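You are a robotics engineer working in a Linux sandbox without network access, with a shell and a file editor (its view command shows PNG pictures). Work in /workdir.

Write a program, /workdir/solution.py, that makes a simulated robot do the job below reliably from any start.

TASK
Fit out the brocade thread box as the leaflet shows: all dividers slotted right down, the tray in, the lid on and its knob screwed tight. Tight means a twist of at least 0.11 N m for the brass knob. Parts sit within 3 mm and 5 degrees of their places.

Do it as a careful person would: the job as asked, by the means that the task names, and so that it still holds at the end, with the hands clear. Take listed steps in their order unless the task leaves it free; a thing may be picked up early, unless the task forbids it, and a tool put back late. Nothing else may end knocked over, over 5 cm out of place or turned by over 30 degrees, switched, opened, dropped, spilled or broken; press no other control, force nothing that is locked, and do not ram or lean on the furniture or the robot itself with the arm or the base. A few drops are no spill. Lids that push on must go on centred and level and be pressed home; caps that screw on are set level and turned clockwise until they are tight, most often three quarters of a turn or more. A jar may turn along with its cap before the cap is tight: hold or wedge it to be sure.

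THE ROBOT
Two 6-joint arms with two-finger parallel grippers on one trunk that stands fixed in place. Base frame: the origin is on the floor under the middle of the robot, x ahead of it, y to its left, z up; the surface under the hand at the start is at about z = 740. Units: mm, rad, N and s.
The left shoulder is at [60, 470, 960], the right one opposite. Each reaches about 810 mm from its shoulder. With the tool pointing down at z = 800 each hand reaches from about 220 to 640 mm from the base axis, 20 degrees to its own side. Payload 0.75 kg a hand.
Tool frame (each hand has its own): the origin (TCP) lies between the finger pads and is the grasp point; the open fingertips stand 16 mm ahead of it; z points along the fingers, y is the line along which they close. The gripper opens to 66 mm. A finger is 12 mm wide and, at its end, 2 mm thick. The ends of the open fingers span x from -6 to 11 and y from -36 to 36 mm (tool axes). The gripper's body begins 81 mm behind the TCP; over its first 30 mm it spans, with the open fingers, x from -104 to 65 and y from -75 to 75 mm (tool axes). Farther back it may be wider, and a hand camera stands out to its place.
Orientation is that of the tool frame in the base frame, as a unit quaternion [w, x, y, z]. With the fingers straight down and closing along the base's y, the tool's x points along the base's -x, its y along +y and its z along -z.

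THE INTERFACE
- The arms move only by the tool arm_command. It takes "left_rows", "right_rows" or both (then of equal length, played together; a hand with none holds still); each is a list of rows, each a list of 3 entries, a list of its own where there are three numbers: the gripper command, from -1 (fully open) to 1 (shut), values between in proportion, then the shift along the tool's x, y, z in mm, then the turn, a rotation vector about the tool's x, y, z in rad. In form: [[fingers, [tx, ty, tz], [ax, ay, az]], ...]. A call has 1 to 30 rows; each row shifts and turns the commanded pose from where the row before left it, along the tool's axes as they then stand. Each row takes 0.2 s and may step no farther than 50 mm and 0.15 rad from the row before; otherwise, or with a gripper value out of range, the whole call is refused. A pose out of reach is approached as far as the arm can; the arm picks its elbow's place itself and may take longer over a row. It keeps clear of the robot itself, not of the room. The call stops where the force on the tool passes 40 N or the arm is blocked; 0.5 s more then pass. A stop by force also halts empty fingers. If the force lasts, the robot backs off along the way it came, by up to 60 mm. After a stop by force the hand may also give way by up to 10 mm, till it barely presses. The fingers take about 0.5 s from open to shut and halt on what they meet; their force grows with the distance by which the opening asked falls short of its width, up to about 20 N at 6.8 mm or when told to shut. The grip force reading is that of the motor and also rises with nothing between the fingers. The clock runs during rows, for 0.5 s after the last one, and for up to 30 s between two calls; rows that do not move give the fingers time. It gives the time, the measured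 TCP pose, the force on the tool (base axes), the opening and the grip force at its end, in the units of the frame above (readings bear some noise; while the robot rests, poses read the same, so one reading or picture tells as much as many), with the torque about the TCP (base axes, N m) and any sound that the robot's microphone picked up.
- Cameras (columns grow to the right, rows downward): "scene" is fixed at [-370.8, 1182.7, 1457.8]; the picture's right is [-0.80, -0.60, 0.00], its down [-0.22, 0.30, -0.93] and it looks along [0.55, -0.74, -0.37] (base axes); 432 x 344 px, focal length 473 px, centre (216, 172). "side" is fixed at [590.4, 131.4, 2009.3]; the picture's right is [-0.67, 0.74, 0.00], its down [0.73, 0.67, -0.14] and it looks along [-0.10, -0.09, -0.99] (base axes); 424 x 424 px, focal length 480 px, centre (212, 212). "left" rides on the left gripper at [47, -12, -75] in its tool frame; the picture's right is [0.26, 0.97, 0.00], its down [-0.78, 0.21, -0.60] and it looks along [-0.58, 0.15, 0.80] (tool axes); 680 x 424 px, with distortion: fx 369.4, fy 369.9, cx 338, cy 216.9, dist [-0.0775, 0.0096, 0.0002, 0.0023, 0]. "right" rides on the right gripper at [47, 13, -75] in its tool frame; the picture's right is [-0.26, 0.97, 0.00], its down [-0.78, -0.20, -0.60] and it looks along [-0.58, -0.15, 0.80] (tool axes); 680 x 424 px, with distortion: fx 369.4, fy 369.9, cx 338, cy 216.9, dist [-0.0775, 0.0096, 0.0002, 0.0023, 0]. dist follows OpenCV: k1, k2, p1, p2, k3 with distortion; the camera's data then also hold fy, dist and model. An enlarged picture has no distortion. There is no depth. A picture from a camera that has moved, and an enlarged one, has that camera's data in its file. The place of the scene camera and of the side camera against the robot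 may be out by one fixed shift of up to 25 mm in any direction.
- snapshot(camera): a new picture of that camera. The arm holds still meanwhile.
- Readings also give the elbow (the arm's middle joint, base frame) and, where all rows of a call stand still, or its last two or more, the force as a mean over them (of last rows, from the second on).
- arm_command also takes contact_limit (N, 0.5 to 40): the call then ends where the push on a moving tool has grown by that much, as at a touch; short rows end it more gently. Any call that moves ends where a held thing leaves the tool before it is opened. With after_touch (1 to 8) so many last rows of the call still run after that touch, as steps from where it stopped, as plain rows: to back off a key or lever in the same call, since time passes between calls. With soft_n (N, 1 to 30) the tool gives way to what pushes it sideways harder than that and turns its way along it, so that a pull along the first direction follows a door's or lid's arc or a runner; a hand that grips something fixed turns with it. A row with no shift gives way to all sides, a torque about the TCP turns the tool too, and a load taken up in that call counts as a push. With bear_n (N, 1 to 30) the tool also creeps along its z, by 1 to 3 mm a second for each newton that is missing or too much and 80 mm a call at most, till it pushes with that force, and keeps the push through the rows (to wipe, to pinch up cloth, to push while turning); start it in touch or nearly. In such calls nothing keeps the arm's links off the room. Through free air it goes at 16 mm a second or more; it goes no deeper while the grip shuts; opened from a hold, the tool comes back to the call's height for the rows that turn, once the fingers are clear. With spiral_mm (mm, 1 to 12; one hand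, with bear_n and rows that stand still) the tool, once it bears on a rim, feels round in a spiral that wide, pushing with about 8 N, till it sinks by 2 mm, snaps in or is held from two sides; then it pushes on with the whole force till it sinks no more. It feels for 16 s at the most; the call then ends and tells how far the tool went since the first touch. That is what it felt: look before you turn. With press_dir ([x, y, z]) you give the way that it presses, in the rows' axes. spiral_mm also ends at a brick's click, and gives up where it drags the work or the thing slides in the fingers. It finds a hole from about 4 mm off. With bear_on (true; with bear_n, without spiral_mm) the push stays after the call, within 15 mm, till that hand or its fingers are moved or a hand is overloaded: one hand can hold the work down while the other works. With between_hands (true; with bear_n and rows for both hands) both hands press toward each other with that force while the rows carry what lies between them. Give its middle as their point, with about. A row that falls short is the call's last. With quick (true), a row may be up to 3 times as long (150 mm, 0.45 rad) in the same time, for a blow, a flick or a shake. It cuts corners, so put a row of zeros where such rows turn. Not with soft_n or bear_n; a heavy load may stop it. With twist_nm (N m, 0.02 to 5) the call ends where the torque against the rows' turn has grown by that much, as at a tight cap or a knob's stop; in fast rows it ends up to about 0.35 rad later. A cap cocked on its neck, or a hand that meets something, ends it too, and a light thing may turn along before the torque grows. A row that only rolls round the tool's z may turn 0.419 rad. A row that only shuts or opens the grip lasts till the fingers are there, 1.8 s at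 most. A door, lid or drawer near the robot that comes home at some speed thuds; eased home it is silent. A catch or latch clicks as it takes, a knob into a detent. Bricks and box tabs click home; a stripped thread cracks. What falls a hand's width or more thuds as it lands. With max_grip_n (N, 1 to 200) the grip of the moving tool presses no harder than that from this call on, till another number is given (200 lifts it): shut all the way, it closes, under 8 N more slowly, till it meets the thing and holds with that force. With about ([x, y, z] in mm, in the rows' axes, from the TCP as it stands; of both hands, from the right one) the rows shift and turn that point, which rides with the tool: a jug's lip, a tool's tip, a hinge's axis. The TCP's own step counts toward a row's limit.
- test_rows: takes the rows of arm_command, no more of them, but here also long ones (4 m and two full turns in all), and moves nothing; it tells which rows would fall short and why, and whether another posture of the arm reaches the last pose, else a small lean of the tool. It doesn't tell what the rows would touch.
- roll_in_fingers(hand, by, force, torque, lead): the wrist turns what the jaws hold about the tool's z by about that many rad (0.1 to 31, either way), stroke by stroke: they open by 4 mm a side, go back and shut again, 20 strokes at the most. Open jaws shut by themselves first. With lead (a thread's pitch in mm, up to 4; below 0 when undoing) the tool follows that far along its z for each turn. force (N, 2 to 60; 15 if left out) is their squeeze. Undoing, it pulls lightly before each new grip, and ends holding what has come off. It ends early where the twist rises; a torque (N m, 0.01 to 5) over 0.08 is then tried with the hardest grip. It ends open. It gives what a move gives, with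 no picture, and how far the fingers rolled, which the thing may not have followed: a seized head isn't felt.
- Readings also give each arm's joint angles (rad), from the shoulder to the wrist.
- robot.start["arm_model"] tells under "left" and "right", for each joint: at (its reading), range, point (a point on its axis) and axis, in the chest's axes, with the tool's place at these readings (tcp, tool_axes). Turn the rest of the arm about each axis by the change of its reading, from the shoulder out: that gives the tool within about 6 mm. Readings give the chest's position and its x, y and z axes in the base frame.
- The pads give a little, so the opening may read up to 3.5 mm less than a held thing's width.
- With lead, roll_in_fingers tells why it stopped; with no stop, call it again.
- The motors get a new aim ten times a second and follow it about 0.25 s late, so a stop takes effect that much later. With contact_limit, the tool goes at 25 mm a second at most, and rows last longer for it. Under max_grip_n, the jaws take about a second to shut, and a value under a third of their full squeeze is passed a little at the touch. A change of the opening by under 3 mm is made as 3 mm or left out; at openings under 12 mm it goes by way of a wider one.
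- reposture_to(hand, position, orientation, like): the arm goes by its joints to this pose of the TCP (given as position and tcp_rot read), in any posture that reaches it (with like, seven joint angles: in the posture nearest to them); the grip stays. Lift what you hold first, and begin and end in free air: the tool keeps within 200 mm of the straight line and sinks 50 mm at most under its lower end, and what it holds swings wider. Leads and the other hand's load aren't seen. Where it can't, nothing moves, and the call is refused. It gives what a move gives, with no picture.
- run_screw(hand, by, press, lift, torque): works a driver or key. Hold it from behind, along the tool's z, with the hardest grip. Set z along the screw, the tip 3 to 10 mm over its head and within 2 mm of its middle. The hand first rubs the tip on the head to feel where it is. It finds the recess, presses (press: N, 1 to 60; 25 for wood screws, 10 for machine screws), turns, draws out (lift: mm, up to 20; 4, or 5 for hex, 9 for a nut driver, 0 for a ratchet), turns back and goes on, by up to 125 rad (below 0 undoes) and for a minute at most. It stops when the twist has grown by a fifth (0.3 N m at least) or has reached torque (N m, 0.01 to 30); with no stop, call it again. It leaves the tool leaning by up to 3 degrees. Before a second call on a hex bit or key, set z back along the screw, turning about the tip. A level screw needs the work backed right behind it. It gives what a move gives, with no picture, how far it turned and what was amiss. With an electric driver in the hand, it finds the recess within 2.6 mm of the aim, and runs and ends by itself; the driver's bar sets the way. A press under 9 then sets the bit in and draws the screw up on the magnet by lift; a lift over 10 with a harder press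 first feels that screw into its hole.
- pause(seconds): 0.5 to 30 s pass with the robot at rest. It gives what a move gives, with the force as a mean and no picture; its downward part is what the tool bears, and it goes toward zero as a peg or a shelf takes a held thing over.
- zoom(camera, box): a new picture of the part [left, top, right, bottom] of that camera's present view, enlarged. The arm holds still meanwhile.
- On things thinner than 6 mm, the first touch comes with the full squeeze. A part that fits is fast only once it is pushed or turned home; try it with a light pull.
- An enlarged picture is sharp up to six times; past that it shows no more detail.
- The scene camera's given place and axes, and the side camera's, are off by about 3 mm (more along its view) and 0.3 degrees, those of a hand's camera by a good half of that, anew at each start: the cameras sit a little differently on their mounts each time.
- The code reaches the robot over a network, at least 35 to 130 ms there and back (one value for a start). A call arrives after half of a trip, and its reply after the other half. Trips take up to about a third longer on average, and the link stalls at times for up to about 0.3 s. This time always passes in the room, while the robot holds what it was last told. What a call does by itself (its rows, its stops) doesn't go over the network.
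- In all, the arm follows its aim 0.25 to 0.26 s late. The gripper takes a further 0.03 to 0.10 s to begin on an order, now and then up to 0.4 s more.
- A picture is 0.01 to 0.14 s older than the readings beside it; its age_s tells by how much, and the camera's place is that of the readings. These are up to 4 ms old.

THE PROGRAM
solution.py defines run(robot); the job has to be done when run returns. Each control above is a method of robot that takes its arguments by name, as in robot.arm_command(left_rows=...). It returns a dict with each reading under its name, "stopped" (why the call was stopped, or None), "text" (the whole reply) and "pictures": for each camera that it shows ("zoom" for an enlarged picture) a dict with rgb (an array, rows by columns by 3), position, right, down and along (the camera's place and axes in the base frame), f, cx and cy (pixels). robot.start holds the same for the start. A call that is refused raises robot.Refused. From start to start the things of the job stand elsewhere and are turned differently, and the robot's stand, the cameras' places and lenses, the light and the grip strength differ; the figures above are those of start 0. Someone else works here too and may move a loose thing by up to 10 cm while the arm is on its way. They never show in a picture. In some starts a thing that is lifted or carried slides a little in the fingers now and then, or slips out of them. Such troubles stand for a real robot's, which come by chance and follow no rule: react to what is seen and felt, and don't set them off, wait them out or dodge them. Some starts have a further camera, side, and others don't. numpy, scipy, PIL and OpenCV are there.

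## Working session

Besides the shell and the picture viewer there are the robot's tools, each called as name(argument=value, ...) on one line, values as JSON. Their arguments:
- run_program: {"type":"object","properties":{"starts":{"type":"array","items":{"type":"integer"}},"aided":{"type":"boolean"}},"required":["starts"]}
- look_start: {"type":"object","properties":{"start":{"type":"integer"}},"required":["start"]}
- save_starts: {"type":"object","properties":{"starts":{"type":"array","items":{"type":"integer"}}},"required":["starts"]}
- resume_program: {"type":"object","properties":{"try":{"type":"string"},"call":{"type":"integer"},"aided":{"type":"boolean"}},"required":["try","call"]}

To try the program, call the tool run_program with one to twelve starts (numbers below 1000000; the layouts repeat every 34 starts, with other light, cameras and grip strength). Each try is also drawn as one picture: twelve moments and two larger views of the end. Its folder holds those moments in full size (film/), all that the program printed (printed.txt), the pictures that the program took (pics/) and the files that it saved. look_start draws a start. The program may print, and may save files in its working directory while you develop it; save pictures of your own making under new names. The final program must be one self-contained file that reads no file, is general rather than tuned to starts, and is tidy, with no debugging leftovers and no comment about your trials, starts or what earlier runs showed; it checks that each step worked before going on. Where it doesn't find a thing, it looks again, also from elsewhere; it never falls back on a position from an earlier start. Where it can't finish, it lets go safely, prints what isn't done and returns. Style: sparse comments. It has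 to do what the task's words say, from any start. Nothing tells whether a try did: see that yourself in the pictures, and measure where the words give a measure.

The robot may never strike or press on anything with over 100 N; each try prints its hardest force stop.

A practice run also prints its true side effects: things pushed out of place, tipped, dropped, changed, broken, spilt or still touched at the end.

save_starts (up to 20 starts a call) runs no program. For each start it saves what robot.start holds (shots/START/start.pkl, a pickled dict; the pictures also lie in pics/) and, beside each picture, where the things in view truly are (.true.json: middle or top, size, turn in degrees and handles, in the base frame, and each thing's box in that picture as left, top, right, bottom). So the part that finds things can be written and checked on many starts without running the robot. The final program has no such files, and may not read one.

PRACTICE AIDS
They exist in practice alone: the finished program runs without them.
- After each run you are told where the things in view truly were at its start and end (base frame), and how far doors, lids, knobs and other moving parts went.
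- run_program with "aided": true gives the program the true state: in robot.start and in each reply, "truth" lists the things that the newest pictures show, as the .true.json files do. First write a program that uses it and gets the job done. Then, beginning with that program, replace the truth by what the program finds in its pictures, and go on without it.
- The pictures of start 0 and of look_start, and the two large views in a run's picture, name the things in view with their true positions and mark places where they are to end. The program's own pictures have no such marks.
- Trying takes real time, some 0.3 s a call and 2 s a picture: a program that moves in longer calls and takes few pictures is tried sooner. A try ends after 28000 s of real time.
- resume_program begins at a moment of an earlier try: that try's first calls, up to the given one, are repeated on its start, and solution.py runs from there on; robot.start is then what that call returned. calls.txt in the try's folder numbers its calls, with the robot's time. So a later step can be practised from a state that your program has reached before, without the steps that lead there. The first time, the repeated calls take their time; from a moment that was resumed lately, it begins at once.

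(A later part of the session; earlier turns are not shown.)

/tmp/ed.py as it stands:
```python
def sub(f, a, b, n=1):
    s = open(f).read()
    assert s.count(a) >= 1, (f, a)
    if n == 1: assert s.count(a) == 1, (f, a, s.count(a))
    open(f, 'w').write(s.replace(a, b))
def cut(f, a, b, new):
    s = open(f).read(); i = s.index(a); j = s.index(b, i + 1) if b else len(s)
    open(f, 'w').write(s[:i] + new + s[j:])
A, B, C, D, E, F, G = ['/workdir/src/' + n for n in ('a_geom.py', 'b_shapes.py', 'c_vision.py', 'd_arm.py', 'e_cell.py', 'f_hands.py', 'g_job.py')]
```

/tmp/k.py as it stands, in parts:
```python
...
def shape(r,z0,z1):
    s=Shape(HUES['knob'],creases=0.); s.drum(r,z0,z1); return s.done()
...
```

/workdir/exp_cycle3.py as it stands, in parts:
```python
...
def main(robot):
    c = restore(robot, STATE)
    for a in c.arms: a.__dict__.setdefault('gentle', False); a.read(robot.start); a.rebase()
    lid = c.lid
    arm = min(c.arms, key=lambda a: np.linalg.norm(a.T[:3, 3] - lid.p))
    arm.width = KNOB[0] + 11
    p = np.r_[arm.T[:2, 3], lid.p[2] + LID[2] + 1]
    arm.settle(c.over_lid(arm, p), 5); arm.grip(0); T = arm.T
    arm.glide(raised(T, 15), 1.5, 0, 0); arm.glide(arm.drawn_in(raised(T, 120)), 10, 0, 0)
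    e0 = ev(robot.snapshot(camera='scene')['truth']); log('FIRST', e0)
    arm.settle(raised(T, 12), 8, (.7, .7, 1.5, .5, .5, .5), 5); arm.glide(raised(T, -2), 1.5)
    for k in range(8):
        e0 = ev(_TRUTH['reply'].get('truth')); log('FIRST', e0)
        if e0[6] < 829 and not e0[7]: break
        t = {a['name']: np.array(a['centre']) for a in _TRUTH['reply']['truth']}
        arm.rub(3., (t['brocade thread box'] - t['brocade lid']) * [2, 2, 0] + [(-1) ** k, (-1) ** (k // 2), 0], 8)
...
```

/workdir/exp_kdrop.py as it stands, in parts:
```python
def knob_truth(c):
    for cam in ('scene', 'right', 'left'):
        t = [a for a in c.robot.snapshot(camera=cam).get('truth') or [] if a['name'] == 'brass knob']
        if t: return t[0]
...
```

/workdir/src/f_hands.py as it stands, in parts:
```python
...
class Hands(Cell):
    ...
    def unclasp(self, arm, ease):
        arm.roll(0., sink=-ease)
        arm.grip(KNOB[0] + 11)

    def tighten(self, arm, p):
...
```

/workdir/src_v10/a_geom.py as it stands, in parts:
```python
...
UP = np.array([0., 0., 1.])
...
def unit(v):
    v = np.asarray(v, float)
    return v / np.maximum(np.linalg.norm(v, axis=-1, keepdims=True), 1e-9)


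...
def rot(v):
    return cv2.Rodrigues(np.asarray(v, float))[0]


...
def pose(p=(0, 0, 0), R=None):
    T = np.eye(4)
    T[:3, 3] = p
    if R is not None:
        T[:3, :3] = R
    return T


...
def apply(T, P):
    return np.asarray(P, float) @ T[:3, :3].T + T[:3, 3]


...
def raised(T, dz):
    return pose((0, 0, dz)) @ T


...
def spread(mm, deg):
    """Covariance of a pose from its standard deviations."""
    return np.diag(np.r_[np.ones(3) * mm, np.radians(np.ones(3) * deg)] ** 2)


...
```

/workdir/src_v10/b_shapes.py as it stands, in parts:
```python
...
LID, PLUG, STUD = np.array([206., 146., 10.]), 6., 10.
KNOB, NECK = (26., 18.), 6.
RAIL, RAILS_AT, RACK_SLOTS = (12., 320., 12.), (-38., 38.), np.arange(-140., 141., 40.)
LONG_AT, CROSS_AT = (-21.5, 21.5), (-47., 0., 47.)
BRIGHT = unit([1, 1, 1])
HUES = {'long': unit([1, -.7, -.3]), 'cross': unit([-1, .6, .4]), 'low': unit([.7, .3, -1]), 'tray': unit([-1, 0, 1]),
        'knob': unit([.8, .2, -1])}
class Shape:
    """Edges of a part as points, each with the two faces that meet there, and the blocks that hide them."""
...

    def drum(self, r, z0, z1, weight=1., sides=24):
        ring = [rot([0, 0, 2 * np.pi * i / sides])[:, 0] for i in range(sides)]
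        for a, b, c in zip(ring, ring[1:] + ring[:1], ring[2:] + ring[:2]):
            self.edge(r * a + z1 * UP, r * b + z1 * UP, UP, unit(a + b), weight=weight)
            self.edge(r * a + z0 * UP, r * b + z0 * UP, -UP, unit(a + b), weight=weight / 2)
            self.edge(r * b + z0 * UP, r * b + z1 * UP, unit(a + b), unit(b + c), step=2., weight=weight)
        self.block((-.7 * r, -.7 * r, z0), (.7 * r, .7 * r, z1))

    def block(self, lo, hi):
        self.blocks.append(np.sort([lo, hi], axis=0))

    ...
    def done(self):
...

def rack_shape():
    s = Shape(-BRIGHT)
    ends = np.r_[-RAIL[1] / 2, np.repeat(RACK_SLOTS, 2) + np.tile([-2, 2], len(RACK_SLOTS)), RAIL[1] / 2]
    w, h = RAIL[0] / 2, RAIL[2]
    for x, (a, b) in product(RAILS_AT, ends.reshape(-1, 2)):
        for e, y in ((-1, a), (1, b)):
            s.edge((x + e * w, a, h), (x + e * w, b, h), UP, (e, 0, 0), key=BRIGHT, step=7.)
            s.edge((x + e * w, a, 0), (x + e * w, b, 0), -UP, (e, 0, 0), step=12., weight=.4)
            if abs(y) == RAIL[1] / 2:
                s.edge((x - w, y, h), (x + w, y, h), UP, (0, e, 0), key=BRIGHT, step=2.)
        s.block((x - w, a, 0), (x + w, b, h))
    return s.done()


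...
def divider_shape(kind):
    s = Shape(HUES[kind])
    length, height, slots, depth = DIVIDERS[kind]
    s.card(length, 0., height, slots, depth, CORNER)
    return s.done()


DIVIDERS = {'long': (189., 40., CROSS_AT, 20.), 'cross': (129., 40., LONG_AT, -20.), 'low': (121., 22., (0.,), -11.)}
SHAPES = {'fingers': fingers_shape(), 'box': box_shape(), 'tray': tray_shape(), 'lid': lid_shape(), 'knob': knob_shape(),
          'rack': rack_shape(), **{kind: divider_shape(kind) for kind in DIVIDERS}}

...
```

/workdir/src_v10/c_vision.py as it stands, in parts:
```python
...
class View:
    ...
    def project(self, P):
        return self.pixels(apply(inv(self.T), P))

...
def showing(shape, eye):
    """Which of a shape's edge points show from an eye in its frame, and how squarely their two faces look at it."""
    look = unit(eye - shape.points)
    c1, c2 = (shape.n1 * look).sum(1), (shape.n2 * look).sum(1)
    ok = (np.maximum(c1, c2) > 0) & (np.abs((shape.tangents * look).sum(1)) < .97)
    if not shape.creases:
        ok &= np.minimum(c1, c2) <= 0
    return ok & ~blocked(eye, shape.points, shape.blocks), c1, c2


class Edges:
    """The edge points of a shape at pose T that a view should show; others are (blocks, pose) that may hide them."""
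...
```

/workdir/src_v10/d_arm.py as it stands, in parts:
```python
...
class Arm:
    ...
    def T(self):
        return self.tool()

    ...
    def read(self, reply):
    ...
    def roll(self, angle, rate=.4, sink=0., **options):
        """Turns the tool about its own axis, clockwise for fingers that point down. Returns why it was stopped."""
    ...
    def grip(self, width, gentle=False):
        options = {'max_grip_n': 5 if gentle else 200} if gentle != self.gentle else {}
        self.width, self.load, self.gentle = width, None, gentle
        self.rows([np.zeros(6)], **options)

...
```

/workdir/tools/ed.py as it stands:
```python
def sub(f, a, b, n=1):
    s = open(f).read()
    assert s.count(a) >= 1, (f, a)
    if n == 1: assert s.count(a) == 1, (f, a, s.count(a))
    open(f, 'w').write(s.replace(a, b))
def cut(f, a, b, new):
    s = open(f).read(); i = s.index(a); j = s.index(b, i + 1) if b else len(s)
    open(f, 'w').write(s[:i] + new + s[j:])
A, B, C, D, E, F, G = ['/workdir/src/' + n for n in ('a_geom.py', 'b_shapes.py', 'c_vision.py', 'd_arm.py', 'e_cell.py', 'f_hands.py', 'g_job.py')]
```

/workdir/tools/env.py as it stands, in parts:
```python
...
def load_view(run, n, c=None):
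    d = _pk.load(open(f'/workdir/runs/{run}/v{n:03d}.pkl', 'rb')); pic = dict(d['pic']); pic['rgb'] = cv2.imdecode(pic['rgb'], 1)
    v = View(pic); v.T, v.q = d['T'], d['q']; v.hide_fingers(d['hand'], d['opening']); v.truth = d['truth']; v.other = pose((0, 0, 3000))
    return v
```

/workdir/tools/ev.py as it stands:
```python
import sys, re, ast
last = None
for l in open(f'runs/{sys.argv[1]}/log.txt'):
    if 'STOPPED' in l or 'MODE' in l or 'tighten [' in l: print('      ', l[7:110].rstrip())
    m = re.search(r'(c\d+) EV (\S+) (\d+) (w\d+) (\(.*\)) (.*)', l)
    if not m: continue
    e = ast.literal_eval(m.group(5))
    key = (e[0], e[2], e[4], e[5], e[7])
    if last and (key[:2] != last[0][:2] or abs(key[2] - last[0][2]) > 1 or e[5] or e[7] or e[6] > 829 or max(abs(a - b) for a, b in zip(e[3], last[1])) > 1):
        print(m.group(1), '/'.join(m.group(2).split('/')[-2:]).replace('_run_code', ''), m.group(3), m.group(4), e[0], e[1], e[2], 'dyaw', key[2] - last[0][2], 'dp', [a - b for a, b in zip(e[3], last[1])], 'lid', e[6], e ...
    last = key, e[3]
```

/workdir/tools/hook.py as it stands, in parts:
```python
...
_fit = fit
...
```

```bash
cd /workdir && python3 tools/ev.py 072_start174 | cut -c1-150 | head -70; grep -E " tighten " runs/072_start174/log.txt | cut -c1-200
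```

```text
       c551 MODE 0
c564 clasp/grip 1 w0 [0, 0, 5] [-3, -2, -3] [] dyaw 0.0 dp [0.0, 0.0, 0.0] lid 829.0 0 0.03
c568 unclasp/roll 1 w0 [0, 0, 5] [-3, -2, -3] [] dyaw 0.0 dp [0.0, 0.0, 0.0] lid 831.0 0 -0.04
c576 unclasp/roll 1 w0 [0, 0, 5] [-3, -2, -3] [] dyaw 1.0 dp [0.0, -2.0, 0.0] lid 829.0 0 0.01
       c584 STOPPED arm_command stopped in row 16 (right hand): the torque grew by the amount asked; the comma
c584 /roll 28 w0 [0, 0, 6] [-2, -2, -3] [] dyaw 0.0 dp [0.0, 1.0, 0.0] lid 828.0 0 -0.19
c587 wind/roll 8 w37 [0, 0, 5] [-2, -2, -3] [] dyaw 0.0 dp [1.0, 1.0, 0.0] lid 828.0 0 0.03
       c601 tighten [0.0, 0.03, -0.01] [0.21 0.19 0.15 0.26]
       c603 MODE 1
c635 unclasp/roll 1 w0 [0, 0, 5] [-2, -2, -3] [] dyaw 0.0 dp [0.0, 0.0, 0.0] lid 831.0 0 0.02
       c642 STOPPED arm_command stopped in row 15 (right hand): the torque grew by the amount asked; the comma
       c667 tighten [0.01, -0.02, 0.03] [0.1  0.14 0.13 0.16 0.1  0.04 0.03 0.13 0.18 0.16 0.15 0.19]
c668 unclasp/roll 1 w0 [0, 0, 5] [-1, -2, -2] [] dyaw -1.0 dp [-1.0, -1.0, 0.0] lid 830.0 0 0.08
       c669 MODE 2
       c701 STOPPED arm_command stopped in row 16 (right hand): the torque grew by the amount asked; the comma
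c701 /roll 28 w0 [0, 0, 5] [-1, -2, -2] [] dyaw 0.0 dp [1.0, 2.0, 0.0] lid 828.0 0 -0.16
       c715 tighten [-0.01, 0.01, -0.01] [0.17 0.22 0.19 0.26]
       c717 MODE 3
c737 unclasp/roll 1 w0 [0, 0, 5] [-1, -1, -2] [] dyaw 0.0 dp [0.0, 0.0, 0.0] lid 831.0 1 -0.04
c745 unclasp/roll 1 w0 [0, 0, 5] [-1, -2, -2] [] dyaw 0.0 dp [0.0, 0.0, 0.0] lid 833.0 0 -0.01
       c752 STOPPED arm_command stopped in row 15 (right hand): the torque grew by the amount asked; the comma
c763 clasp/grip 1 w0 [0, 0, 4] [-1, -2, -2] [] dyaw 0.0 dp [0.0, -1.0, 0.0] lid 828.0 0 -0.01
c766 tighten/roll 1 w0 [0, 0, 4] [-1, -2, -2] [] dyaw 0.0 dp [0.0, 0.0, 0.0] lid 830.0 0 0.09
c772 tighten/roll 1 w0 [0, 0, 4] [-1, -2, -2] [] dyaw 0.0 dp [0.0, 0.0, 0.0] lid 829.0 1 0.1
       c779 tighten [0.02, 0.04, 0.03] [0.06 0.13 0.08 0.12 0.17 0.13 0.07 0.07 0.05 0.14 0.17 0.18 0.17 0.16]
c780 unclasp/roll 1 w0 [0, 0, 4] [-1, -2, -2] [] dyaw -1.0 dp [0.0, 0.0, 0.0] lid 830.0 0 0.11
       c781 MODE 4
c785 clasp/grip 1 w0 [0, 0, 4] [-1, -2, -2] [] dyaw 0.0 dp [0.0, 0.0, 0.0] lid 831.0 0 -0.02
c799 unclasp/roll 1 w0 [0, 0, 4] [-1, -1, -2] [] dyaw 0.0 dp [0.0, 0.0, 0.0] lid 833.0 0 -0.02
       c815 STOPPED arm_command stopped in row 16 (right hand): the torque grew by the amount asked; the comma
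       c837 tighten [-0.01, -0.02, 0.0] [0.1  0.1  0.14 0.18 0.17 0.2  0.15 0.2 ]
c838 unclasp/roll 1 w0 [0, 0, 4] [-1, -1, -2] [] dyaw -1.0 dp [-1.0, 0.0, 0.0] lid 831.0 0 0.07
1485.2 c601 tighten [0.0, 0.03, -0.01] [0.21 0.19 0.15 0.26]
1609.2 c667 tighten [0.01, -0.02, 0.03] [0.1  0.14 0.13 0.16 0.1  0.04 0.03 0.13 0.18 0.16 0.15 0.19]
1700.2 c715 tighten [-0.01, 0.01, -0.01] [0.17 0.22 0.19 0.26]
1820.0 c779 tighten [0.02, 0.04, 0.03] [0.06 0.13 0.08 0.12 0.17 0.13 0.07 0.07 0.05 0.14 0.17 0.18 0.17 0.16]
1933.0 c837 tighten [-0.01, -0.02, 0.0] [0.1  0.1  0.14 0.18 0.17 0.2  0.15 0.2 ]
```

```bash
cd /workdir && python3 - <<'E'
import sys; sys.path.insert(0, 'tools')
from ed import *
sub(F, '''        arm.roll(0., sink=-ease)
        arm.grip(KNOB[0] + 11)
''', '''        arm.width = KNOB[0] + 11
        arm.roll(0., sink=-ease)
''')
E
cp -r src src_v11
for r in 065_start169 065_start165; do echo == $r; grep -v -E "   settle" runs/$r/log.txt | awk '/CHECKPOINT .* knob/{f=1} f' | cut -c1-200 | head -24; done
```

```text
== 065_start169
1037.6 c533 CHECKPOINT 533 knob
1037.6 c534 LEANS knob [0, 0, 0] [0, 0, 0] [0, 0] [0] [0]
1037.6 c534 ===== knob right cost 3.6 lean 0
1041.4 c537   fit v093 knob 0.88/34/34 [ 297.1 -145.4  743.7] yaw 0.4 tilt 0.0 step [ 2.7  0.8 -0.3] [-0.  -0.   0.3] true [303.0, -142.0] 746.0 18.0 0
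1045.2 c540   fit v094 knob 0.63/28/34 [ 297.  -144.9  743.1] yaw 0.4 tilt 0.0 step [ 0.   0.6 -0.9] [0. 0. 0.] true [303.0, -142.0] 746.0 18.0 0
1055.0 c544 at grasp [-1.6  0.2 -0.1] [-0.2 -0.1  0.1]
1056.0 c545 shut 24.9 [-0.5 -0.4  0.3]
1058.7 c546 lift 24.9 [-3.   1.1  0.9] [-0.3 -0.2 -0.3] [ 1.7  2.  -1. ]
1075.1 c554 KNOB stood [-19.6 -33.4  -1.5] t0.2 [ 0.  -2.2  0.8] 24.9 true (array([-19., -36.,  10.]), 0, [345.0, 18.0, 828.0], 0)
1088.2 c561 pinch 25.1 [ 0.5  0.2 -0.4] [ 0.2  0.1 -0.1]
1094.0 c565 pinch 25.1 [-0.   0.8 -0.6] [-0.1  0.2  0.2]
1104.3 c571 STOPPED arm_command stopped in row 4 (right hand): the held thing left the tool; the commanded pose is now the measured one
1104.3 c571 LOST a part slipped out of the right hand
1113.1 c575   fit v097 knob 0.00/0/0 [424. -60. 744.] yaw 0.0 tilt 0.0 step [0. 0. 0.] [0. 0. 0.] true [346.0, -24.0] 829.0 -89.0 180
1113.1 c575   fit v097 knob 0.00/0/0 [ 396. -124.  744.] yaw 0.0 tilt 0.0 step [0. 0. 0.] [0. 0. 0.] true [346.0, -24.0] 829.0 -89.0 180
1113.1 c575   fit v097 knob 0.24/9/34 [ 568.5 -318.8  740. ] yaw -0.2 tilt 0.3 step [-3.5  1.2 -4. ] [ 0.2  0.2 -0.2] true [346.0, -24.0] 829.0 -89.0 180
1113.1 c575   fit v097 knob 0.00/0/0 [376. -88. 744.] yaw 0.0 tilt 0.0 step [0. 0. 0.] [0. 0. 0.] true [346.0, -24.0] 829.0 -89.0 180
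1113.1 c575   fit v097 knob 0.00/0/0 [432.  92. 744.] yaw 0.0 tilt 0.0 step [0. 0. 0.] [0. 0. 0.] true [346.0, -24.0] 829.0 -89.0 180
1113.1 c575   fit v097 knob 0.00/0/0 [ 312. -112.  744.] yaw 0.0 tilt 0.0 step [0. 0. 0.] [0. 0. 0.] true [346.0, -24.0] 829.0 -89.0 180
1113.1 c575   fit v097 knob 0.02/1/22 [335.6 135.3 745.8] yaw -0.1 tilt 0.5 step [ 3.6 -4.7  1.8] [-0.4 -0.3 -0.1] true [346.0, -24.0] 829.0 -89.0 180
1113.1 c575   fit v097 knob 0.22/10/34 [ 492.4 -311.   738.8] yaw 0.1 tilt 0.5 step [ 0.4  5.  -5.3] [0.5 0.1 0.1] true [346.0, -24.0] 829.0 -89.0 180
1113.1 c575   fit v097 knob 0.78/33/34 [339.8 -25.6 825.5] yaw 0.1 tilt 0.3 step [-0.2  2.4 -1.8] [0.3 0.  0.1] true [346.0, -24.0] 829.0 -89.0 180
1113.1 c575   fit v097 knob 0.64/22/34 [359.1  25.4 826.2] yaw -0.1 tilt 0.2 step [-0.9  1.4 -1. ] [ 0.2  0.1 -0.1] true [346.0, -24.0] 829.0 -89.0 180
1113.1 c575   fit v097 knob 0.67/33/34 [343.4  61.3 826.7] yaw 0.5 tilt 0.1 step [-0.6  1.3 -0.5] [0.1 0.1 0.5] true [346.0, -24.0] 829.0 -89.0 180
== 065_start165
1188.6 c583 CHECKPOINT 583 knob
1188.6 c584 LEANS knob [0, 0, 0] [0, 0, 0] [0, 0] [0] [0]
1188.6 c584 ===== knob right cost 1.5 lean 0
1192.5 c587   fit v109 knob 0.88/34/34 [ 326.5 -206.6  744.3] yaw 5.3 tilt 0.0 step [ 2.6  0.4 -0.3] [-0.  -0.   0.1] true [331.0, -206.0] 746.0 3.0 0
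1196.2 c590   fit v110 knob 0.67/32/34 [ 326.3 -206.4  744.9] yaw 5.3 tilt 0.0 step [-0.1  0.3  0.3] [ 0. -0.  0.] true [331.0, -206.0] 746.0 3.0 0
1208.8 c595 at grasp [-0.8  0.3 -0.3] [-0.1  0.1 -0.4]
1209.7 c596 shut 24.5 [ 0.1  0.9 -0.4]
1212.3 c597 lift 24.5 [-0.4 -0.2 -0.2] [ 0.1 -0.1 -0.1] [-0.3  0.2 -0.6]
1231.4 c606 KNOB stood [-16.9 -30.4   1.1] t0.8 [1.  1.9 5. ] 24.5 true (array([-14., -33.,  10.]), 0, [316.0, -43.0, 828.0], 0)
1239.6 c611 pinch 24.1 [-0.1 -0.   0.3] [-0.1  0.1 -0.3]
1245.3 c615 pinch 24.1 [0.3 0.7 0.3] [-0.2 -0.   0. ]
1255.0 c621 STOPPED arm_command stopped in row 4 (right hand): the held thing left the tool; the commanded pose is now the measured one
1255.0 c621 LOST a part slipped out of the right hand
1259.2 c624   fit v113 knob 0.00/0/0 [384.   96.  744.6] yaw 0.0 tilt 0.0 step [0. 0. 0.] [0. 0. 0.] true [355.0, -53.0] 829.0 89.0 180
1259.2 c624   fit v113 knob 0.33/13/34 [280.7 193.6 742.5] yaw -0.1 tilt 0.2 step [ 0.7 -2.4 -2.1] [-0.2 -0.  -0.1] true [355.0, -53.0] 829.0 89.0 180
1259.2 c624   fit v113 knob 0.32/11/29 [569.9 214.8 741.6] yaw -0.0 tilt 0.3 step [-2.1 -1.2 -3. ] [-0.2  0.2 -0. ] true [355.0, -53.0] 829.0 89.0 180
1259.2 c624   fit v113 knob 0.50/12/22 [286.1 119.6 741.6] yaw -0.2 tilt 0.4 step [ 2.1 -4.4 -3. ] [-0.4 -0.1 -0.2] true [355.0, -53.0] 829.0 89.0 180
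1259.2 c624   fit v113 knob 0.00/0/0 [ 372.  -104.   744.6] yaw 0.0 tilt 0.0 step [0. 0. 0.] [0. 0. 0.] true [355.0, -53.0] 829.0 89.0 180
1259.2 c624   fit v113 knob 0.00/0/0 [308.  124.  744.6] yaw 0.0 tilt 0.0 step [0. 0. 0.] [0. 0. 0.] true [355.0, -53.0] 829.0 89.0 180
1259.2 c624   fit v113 knob 0.00/0/0 [404.  -32.  744.6] yaw 0.0 tilt 0.0 step [0. 0. 0.] [0. 0. 0.] true [355.0, -53.0] 829.0 89.0 180
1259.2 c624   fit v113 knob 0.00/0/0 [408.   72.  744.6] yaw 0.0 tilt 0.0 step [0. 0. 0.] [0. 0. 0.] true [355.0, -53.0] 829.0 89.0 180
1259.2 c624   fit v113 knob 0.63/31/34 [315.3  -7.6 825.9] yaw 0.4 tilt 0.1 step [-0.7  0.4  0.4] [0.  0.1 0.4] true [355.0, -53.0] 829.0 89.0 180
1259.2 c624   fit v113 knob 0.83/29/34 [350.3 -56.4 825.3] yaw -0.1 tilt 0.1 step [-1.7 -0.4 -0.2] [-0.   0.1 -0.1] true [355.0, -53.0] 829.0 89.0 180
1259.2 c624   fit v113 knob 0.36/17/34 [ 335.5 -114.2  831.3] yaw 0.8 tilt 1.7 step [-0.5 17.8  5.7] [ 1.7 -0.2  0.8] true [355.0, -53.0] 829.0 89.0 180
```

```bash
cd /workdir && cat tools/raw.py; cat tools/env.py; grep -E "fit v[0-9]+ knob 0\.[6-9]" runs/065_start169/log.txt | awk '{print $4, $6}' | tr '\n' ' ' | cut -c1-900; ls runs/065_start169/pics | tail -5
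```

```text
import pickle, cv2, numpy as np, sys
ims=[]
for n in sys.argv[2:]:
    d=pickle.load(open(f'{sys.argv[1]}/v{int(n):03d}.pkl','rb')); im=cv2.imdecode(d['pic']['rgb'],1)[:,:,::-1]
    ims.append(cv2.resize(im,(600,374)))
while len(ims)%2: ims.append(ims[0]*0)
cv2.imwrite('/tmp/m.png',np.vstack([np.hstack(ims[i:i+2]) for i in range(0,len(ims),2)]))
import os, glob
os.makedirs('/tmp/envrun', exist_ok=True); os.chdir('/tmp/envrun')
exec(''.join(open(f).read() for f in sorted(glob.glob('/workdir/src/[a-g]_*.py'))) + open('/workdir/tools/hook.py').read())
def states(run, name):
    ns = [int(l.split()[-2]) for l in open(f'/workdir/runs/{run}/log.txt') if 'CHECKPOINT' in l and l.split()[-1] == name]
    return [restore(None, open(f'/workdir/runs/{run}/state{n:04d}.b64').read()) for n in ns]
def load_view(run, n, c=None):
    d = _pk.load(open(f'/workdir/runs/{run}/v{n:03d}.pkl', 'rb')); pic = dict(d['pic']); pic['rgb'] = cv2.imdecode(pic['rgb'], 1)
    v = View(pic); v.T, v.q = d['T'], d['q']; v.hide_fingers(d['hand'], d['opening']); v.truth = d['truth']; v.other = pose((0, 0, 3000))
    return v
v004 0.92/34/34 v028 0.95/34/34 v093 0.88/34/34 v094 0.63/28/34 v097 0.78/33/34 v097 0.64/22/34 v097 0.67/33/34 v097 0.79/34/34 v098 0.72/30/34 v098 0.64/23/34 v099 0.77/33/34 v099 0.75/32/34 v099 0.63/30/34 v099 0.76/33/34 v099 0.61/28/34 v099 0.63/27/34 v100 0.76/33/34 v100 0.74/24/34 v100 0.68/26/34 v101 0.64/29/34 v101 0.60/22/34 v102 0.67/29/34 v102 0.67/25/34 v102 0.64/20/21 v103 0.71/29/34 v104 0.75/31/34 v105 0.68/26/34 v105 0.68/25/34 v105 0.82/33/34 v105 0.71/28/34 v107 0.64/27/34 v107 0.63/23/34 v107 0.62/22/34 v107 0.66/23/34 v107 0.64/27/34 v108 0.76/21/24 v109 0.77/34/34 v109 0.68/27/34 v110 0.83/29/29 v110 0.61/25/34 v111 0.75/28/34 v111 0.77/29/34 v111 0.63/24/34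 v111 0.73/32/34 v111 0.66/23/34 v112 0.66/30/34 v114 0.87/18/18 v115 0.65/24/34 v115 0.62/21/34 v116 0.65/30/34 v116 0.60/25/34 v118 0.66/27/34 v118 0.72/32/34 v118 0.76/33/34 v119 0.65/26/34 v119 0.66/24/34 v119
731_left.png
734_left.json
734_left.png
736_scene.json
736_scene.png
```

```bash
cd /workdir && cat > /tmp/crop.py <<'E'
exec(open('/workdir/tools/env.py').read())
import sys
ims = []
for run, ns in (('065_start169', (97, 99, 100, 105, 109, 110)), ('065_start165', (113, 115, 116, 121, 125, 126))):
    for n in ns:
        v = load_view(run, n); t = [a for a in v.truth if a['name'] == 'brass knob']
        if not t: continue
        u = v.project(np.array(t[0]['centre']) - [3, 2, 3]); r = np.linalg.norm(v.T[:3, 3] - t[0]['centre']); h = int(60 * v.f[0] / r)
        M = np.float32([[150 / h, 0, 150 - u[0] * 150 / h], [0, 150 / h, 150 - u[1] * 150 / h]])
        im = cv2.warpAffine(v.rgb[:, :, ::-1].astype(np.uint8), M, (300, 300), flags=cv2.INTER_CUBIC)
        cv2.putText(im, '%d r%d' % (n, r), (3, 14), 0, .5, (0, 255, 0)); ims.append(im)
while len(ims) % 4: ims.append(ims[0] * 0)
cv2.imwrite('/tmp/m.png', np.vstack([np.hstack(ims[i:i + 4]) for i in range(0, len(ims), 4)]))
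E
python3 /tmp/crop.py
```

```text
(no output)
```

View /tmp/m.png

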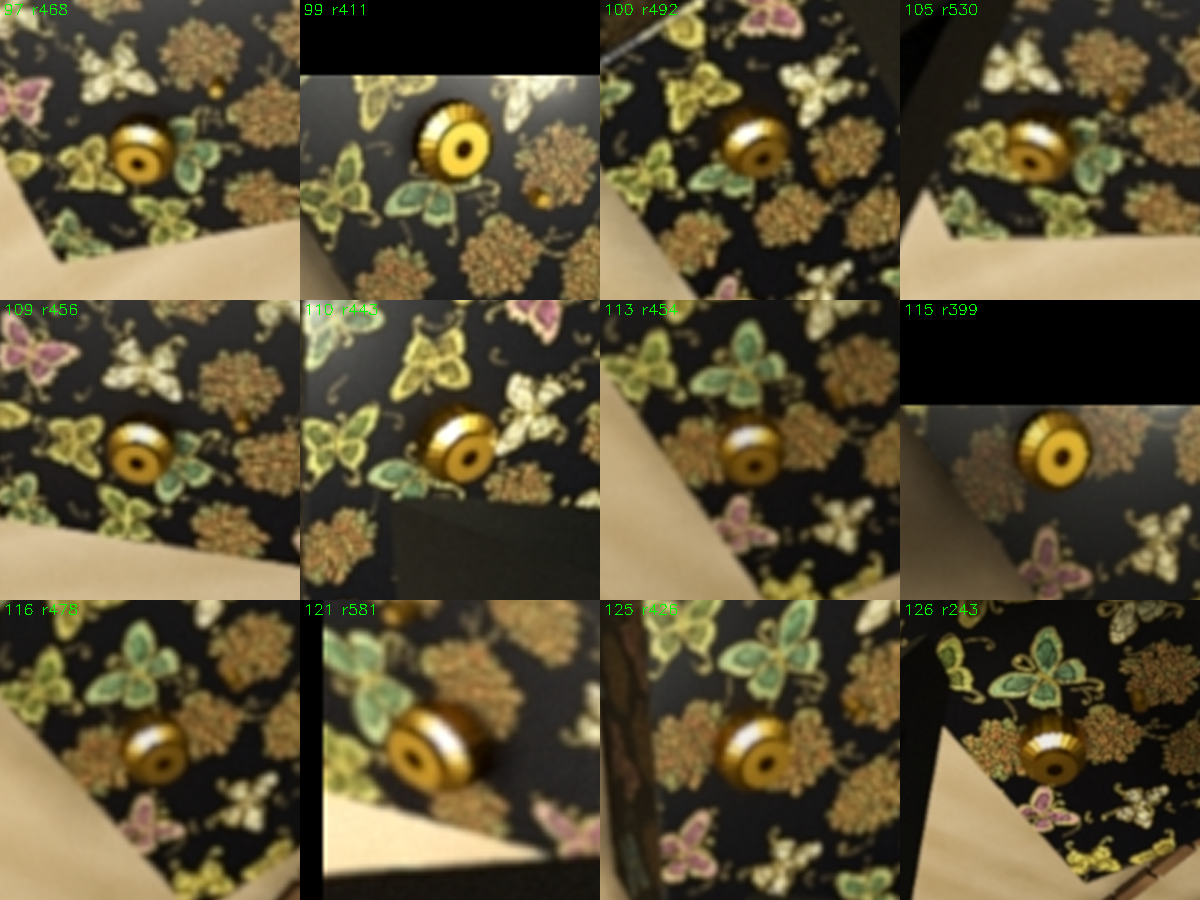

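```bash
cd /workdir && python3 - <<'E'
import sys; sys.path.insert(0, 'tools')
from ed import *
sub(B, '''KNOB, NECK = (26., 18.), 6.
''', '''KNOB, NECK, FOOT, BORE = (26., 18.), 6., 18., 5.4
# The tilts in degrees at which the knob can come to rest.
KNOB_RESTS = {'knob': 0, 'tipped knob': 56, 'sideways knob': 90, 'upturned knob': 180}
''')
sub(B, '''    def drum(self, r, z0, z1, weight=1., sides=24):
        ring = [rot([0, 0, 2 * np.pi * i / sides])[:, 0] for i in range(sides)]
        for a, b, c in zip(ring, ring[1:] + ring[:1], ring[2:] + ring[:2]):
            self.edge(r * a + z1 * UP, r * b + z1 * UP, UP, unit(a + b), weight=weight)
            self.edge(r * a + z0 * UP, r * b + z0 * UP, -UP, unit(a + b), weight=weight / 2)
            self.edge(r * b + z0 * UP, r * b + z1 * UP, unit(a + b), unit(b + c), step=2., weight=weight)
        self.block((-.7 * r, -.7 * r, z0), (.7 * r, .7 * r, z1))
''', '''    def drum(self, r, z0, z1):
        for a, b, c in zip(SPOKES, np.roll(SPOKES, -1, 0), np.roll(SPOKES, -2, 0)):
            self.edge(r * a + z1 * UP, r * b + z1 * UP, UP, unit(a + b))
            self.edge(r * a + z0 * UP, r * b + z0 * UP, -UP, unit(a + b), weight=.5)
            self.edge(r * b + z0 * UP, r * b + z1 * UP, unit(a + b), unit(b + c), step=2.)
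        self.block((-.7 * r, -.7 * r, z0), (.7 * r, .7 * r, z1))
''')
sub(B, '''BRIGHT = unit([1, 1, 1])
''', '''SPOKES = np.array([rot([0, 0, np.pi * i / 12])[:, 0] for i in range(24)])
BRIGHT = unit([1, 1, 1])
''')
sub(B, '''def rack_shape():''', '''def toppled(tilt):
    """The knob's pose at that tilt, in a level frame on the ground under the middle of its head."""
    T = pose(R=rot([0, np.radians(tilt), 0])) @ pose((0, 0, -(NECK + KNOB[1]) / 2))
    outline = [(FOOT / 2, 0, 0), (KNOB[0] / 2, 0, NECK), (KNOB[0] / 2, 0, KNOB[1])]
    return raised(T, -apply(T, outline)[:, 2].min())


def toppled_shape(tilt):
    s, T = Shape(creases=0.), toppled(tilt)
    r, top = KNOB[0] / 2 + .3, KNOB[1] - 1.7

    def edge(a, b, n1, n2, **more):
        s.edge(*apply(T, [a, b]), *unit([n1, n2]) @ T[:3, :3].T, **more)
    for a, b, c in zip(SPOKES, np.roll(SPOKES, -1, 0), np.roll(SPOKES, -2, 0)):
        cone = unit(a + b) * NECK - (r - FOOT / 2) * UP
        edge(r * a + top * UP, r * b + top * UP, UP, a + b)
        edge(r * b + NECK * UP, r * b + top * UP, a + b, b + c, step=2.)
        for n1, n2 in ((cone, a + b), (cone, -cone)):
            edge(r * a + NECK * UP, r * b + NECK * UP, n1, n2)
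        edge(FOOT / 2 * a, FOOT / 2 * b, -UP, cone)
        edge(BORE / 2 * a, BORE / 2 * b, -UP, UP)
    middle = apply(T, 11 * UP)
    s.block(middle - 5, middle + 5)
    return s.done()


def rack_shape():''')
E
grep -n "drum\|creases" src/*.py
```

```text
src/b_shapes.py:25:    def __init__(self, hue=None, creases=.5, dark=False):
src/b_shapes.py:26:        self.hue, self.creases, self.dark, self.rows, self.blocks = hue, creases, dark, [], []
src/b_shapes.py:50:    def drum(self, r, z0, z1):
src/b_shapes.py:137:    s = Shape(-BRIGHT, creases=0., dark=True)
src/b_shapes.py:146:    s = Shape(HUES['knob'], creases=0.)
src/b_shapes.py:147:    s.drum(KNOB[0] / 2 + .3, NECK, KNOB[1] - 1.7)
src/b_shapes.py:159:    s, T = Shape(creases=0.), toppled(tilt)
src/c_vision.py:71:    if not shape.creases:
src/c_vision.py:99:        self.weights = self.weights * np.where(crease & ~shape.keys[ok].any(1), shape.creases, 1.)
```

```bash
cd /workdir && python3 - <<'E'
import sys; sys.path.insert(0, 'tools')
from ed import *
sub(B, '''        for n1, n2 in ((cone, a + b), (cone, -cone)):
            edge(r * a + NECK * UP, r * b + NECK * UP, n1, n2)
        edge(FOOT / 2 * a, FOOT / 2 * b, -UP, cone)
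        edge(BORE / 2 * a, BORE / 2 * b, -UP, UP)
''', '''        edge(r * a + NECK * UP, r * b + NECK * UP, cone, a + b)
        edge(FOOT / 2 * a, FOOT / 2 * b, -UP, cone, key=BRIGHT)
        edge(BORE / 2 * a, BORE / 2 * b, -UP, -a - b - 20 * UP, key=BRIGHT, weight=.5)
''')
sub(B, '''          'rack': rack_shape(), **{kind: divider_shape(kind) for kind in DIVIDERS}}''',
'''          'rack': rack_shape(), **{kind: divider_shape(kind) for kind in DIVIDERS},
          **{rest: toppled_shape(tilt) for rest, tilt in KNOB_RESTS.items() if tilt}}''')
sub(C, '''        ok &= np.minimum(c1, c2) <= 0
''', '''        ok &= (np.minimum(c1, c2) <= 0) | shape.keys.any(1)
''')
E
cat > /tmp/crop.py <<'E'
exec(open('/workdir/tools/env.py').read())
import sys
ims = []
for run, ns in (('065_start169', (97, 99, 100, 105, 109, 110)), ('065_start165', (113, 115, 116, 121, 125, 126))):
    for n in ns:
        v = load_view(run, n); t = [a for a in v.truth if a['name'] == 'brass knob']
        if not t: continue
        p = np.array(t[0]['centre']) - [3, 2, 3]
        u = v.project(p); r = np.linalg.norm(v.T[:3, 3] - p); h = int(25 * v.f[0] / r)
        M = np.float32([[150 / h, 0, 150 - u[0] * 150 / h], [0, 150 / h, 150 - u[1] * 150 / h]])
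        im = cv2.warpAffine(v.rgb[:, :, ::-1].astype(np.uint8), M, (300, 300), flags=cv2.INTER_CUBIC)
        s = SHAPES['upturned knob']
        f = _fit([v], s, pose(np.r_[p[:2], 826]), spread([3, 3, 1], .2))
        g = _fit([v], SHAPES['knob'], pose(np.r_[p[:2], 826]), spread([3, 3, 1], .2))
        for q in Edges(v, s, f.T).uv: cv2.circle(im, np.int32(M @ np.r_[q, 1]).tolist(), 1, (255, 255, 0), -1)
        cv2.putText(im, '%d r%d %.2f %d/%d up %.2f' % (n, r, f.score, f.count, f.shown, g.score), (3, 14), 0, .5, (0, 255, 0)); ims.append(im)
while len(ims) % 4: ims.append(ims[0] * 0)
cv2.imwrite('/tmp/m.png', np.vstack([np.hstack(ims[i:i + 4]) for i in range(0, len(ims), 4)]))
E
python3 /tmp/crop.py
```

```text
(no output)
```

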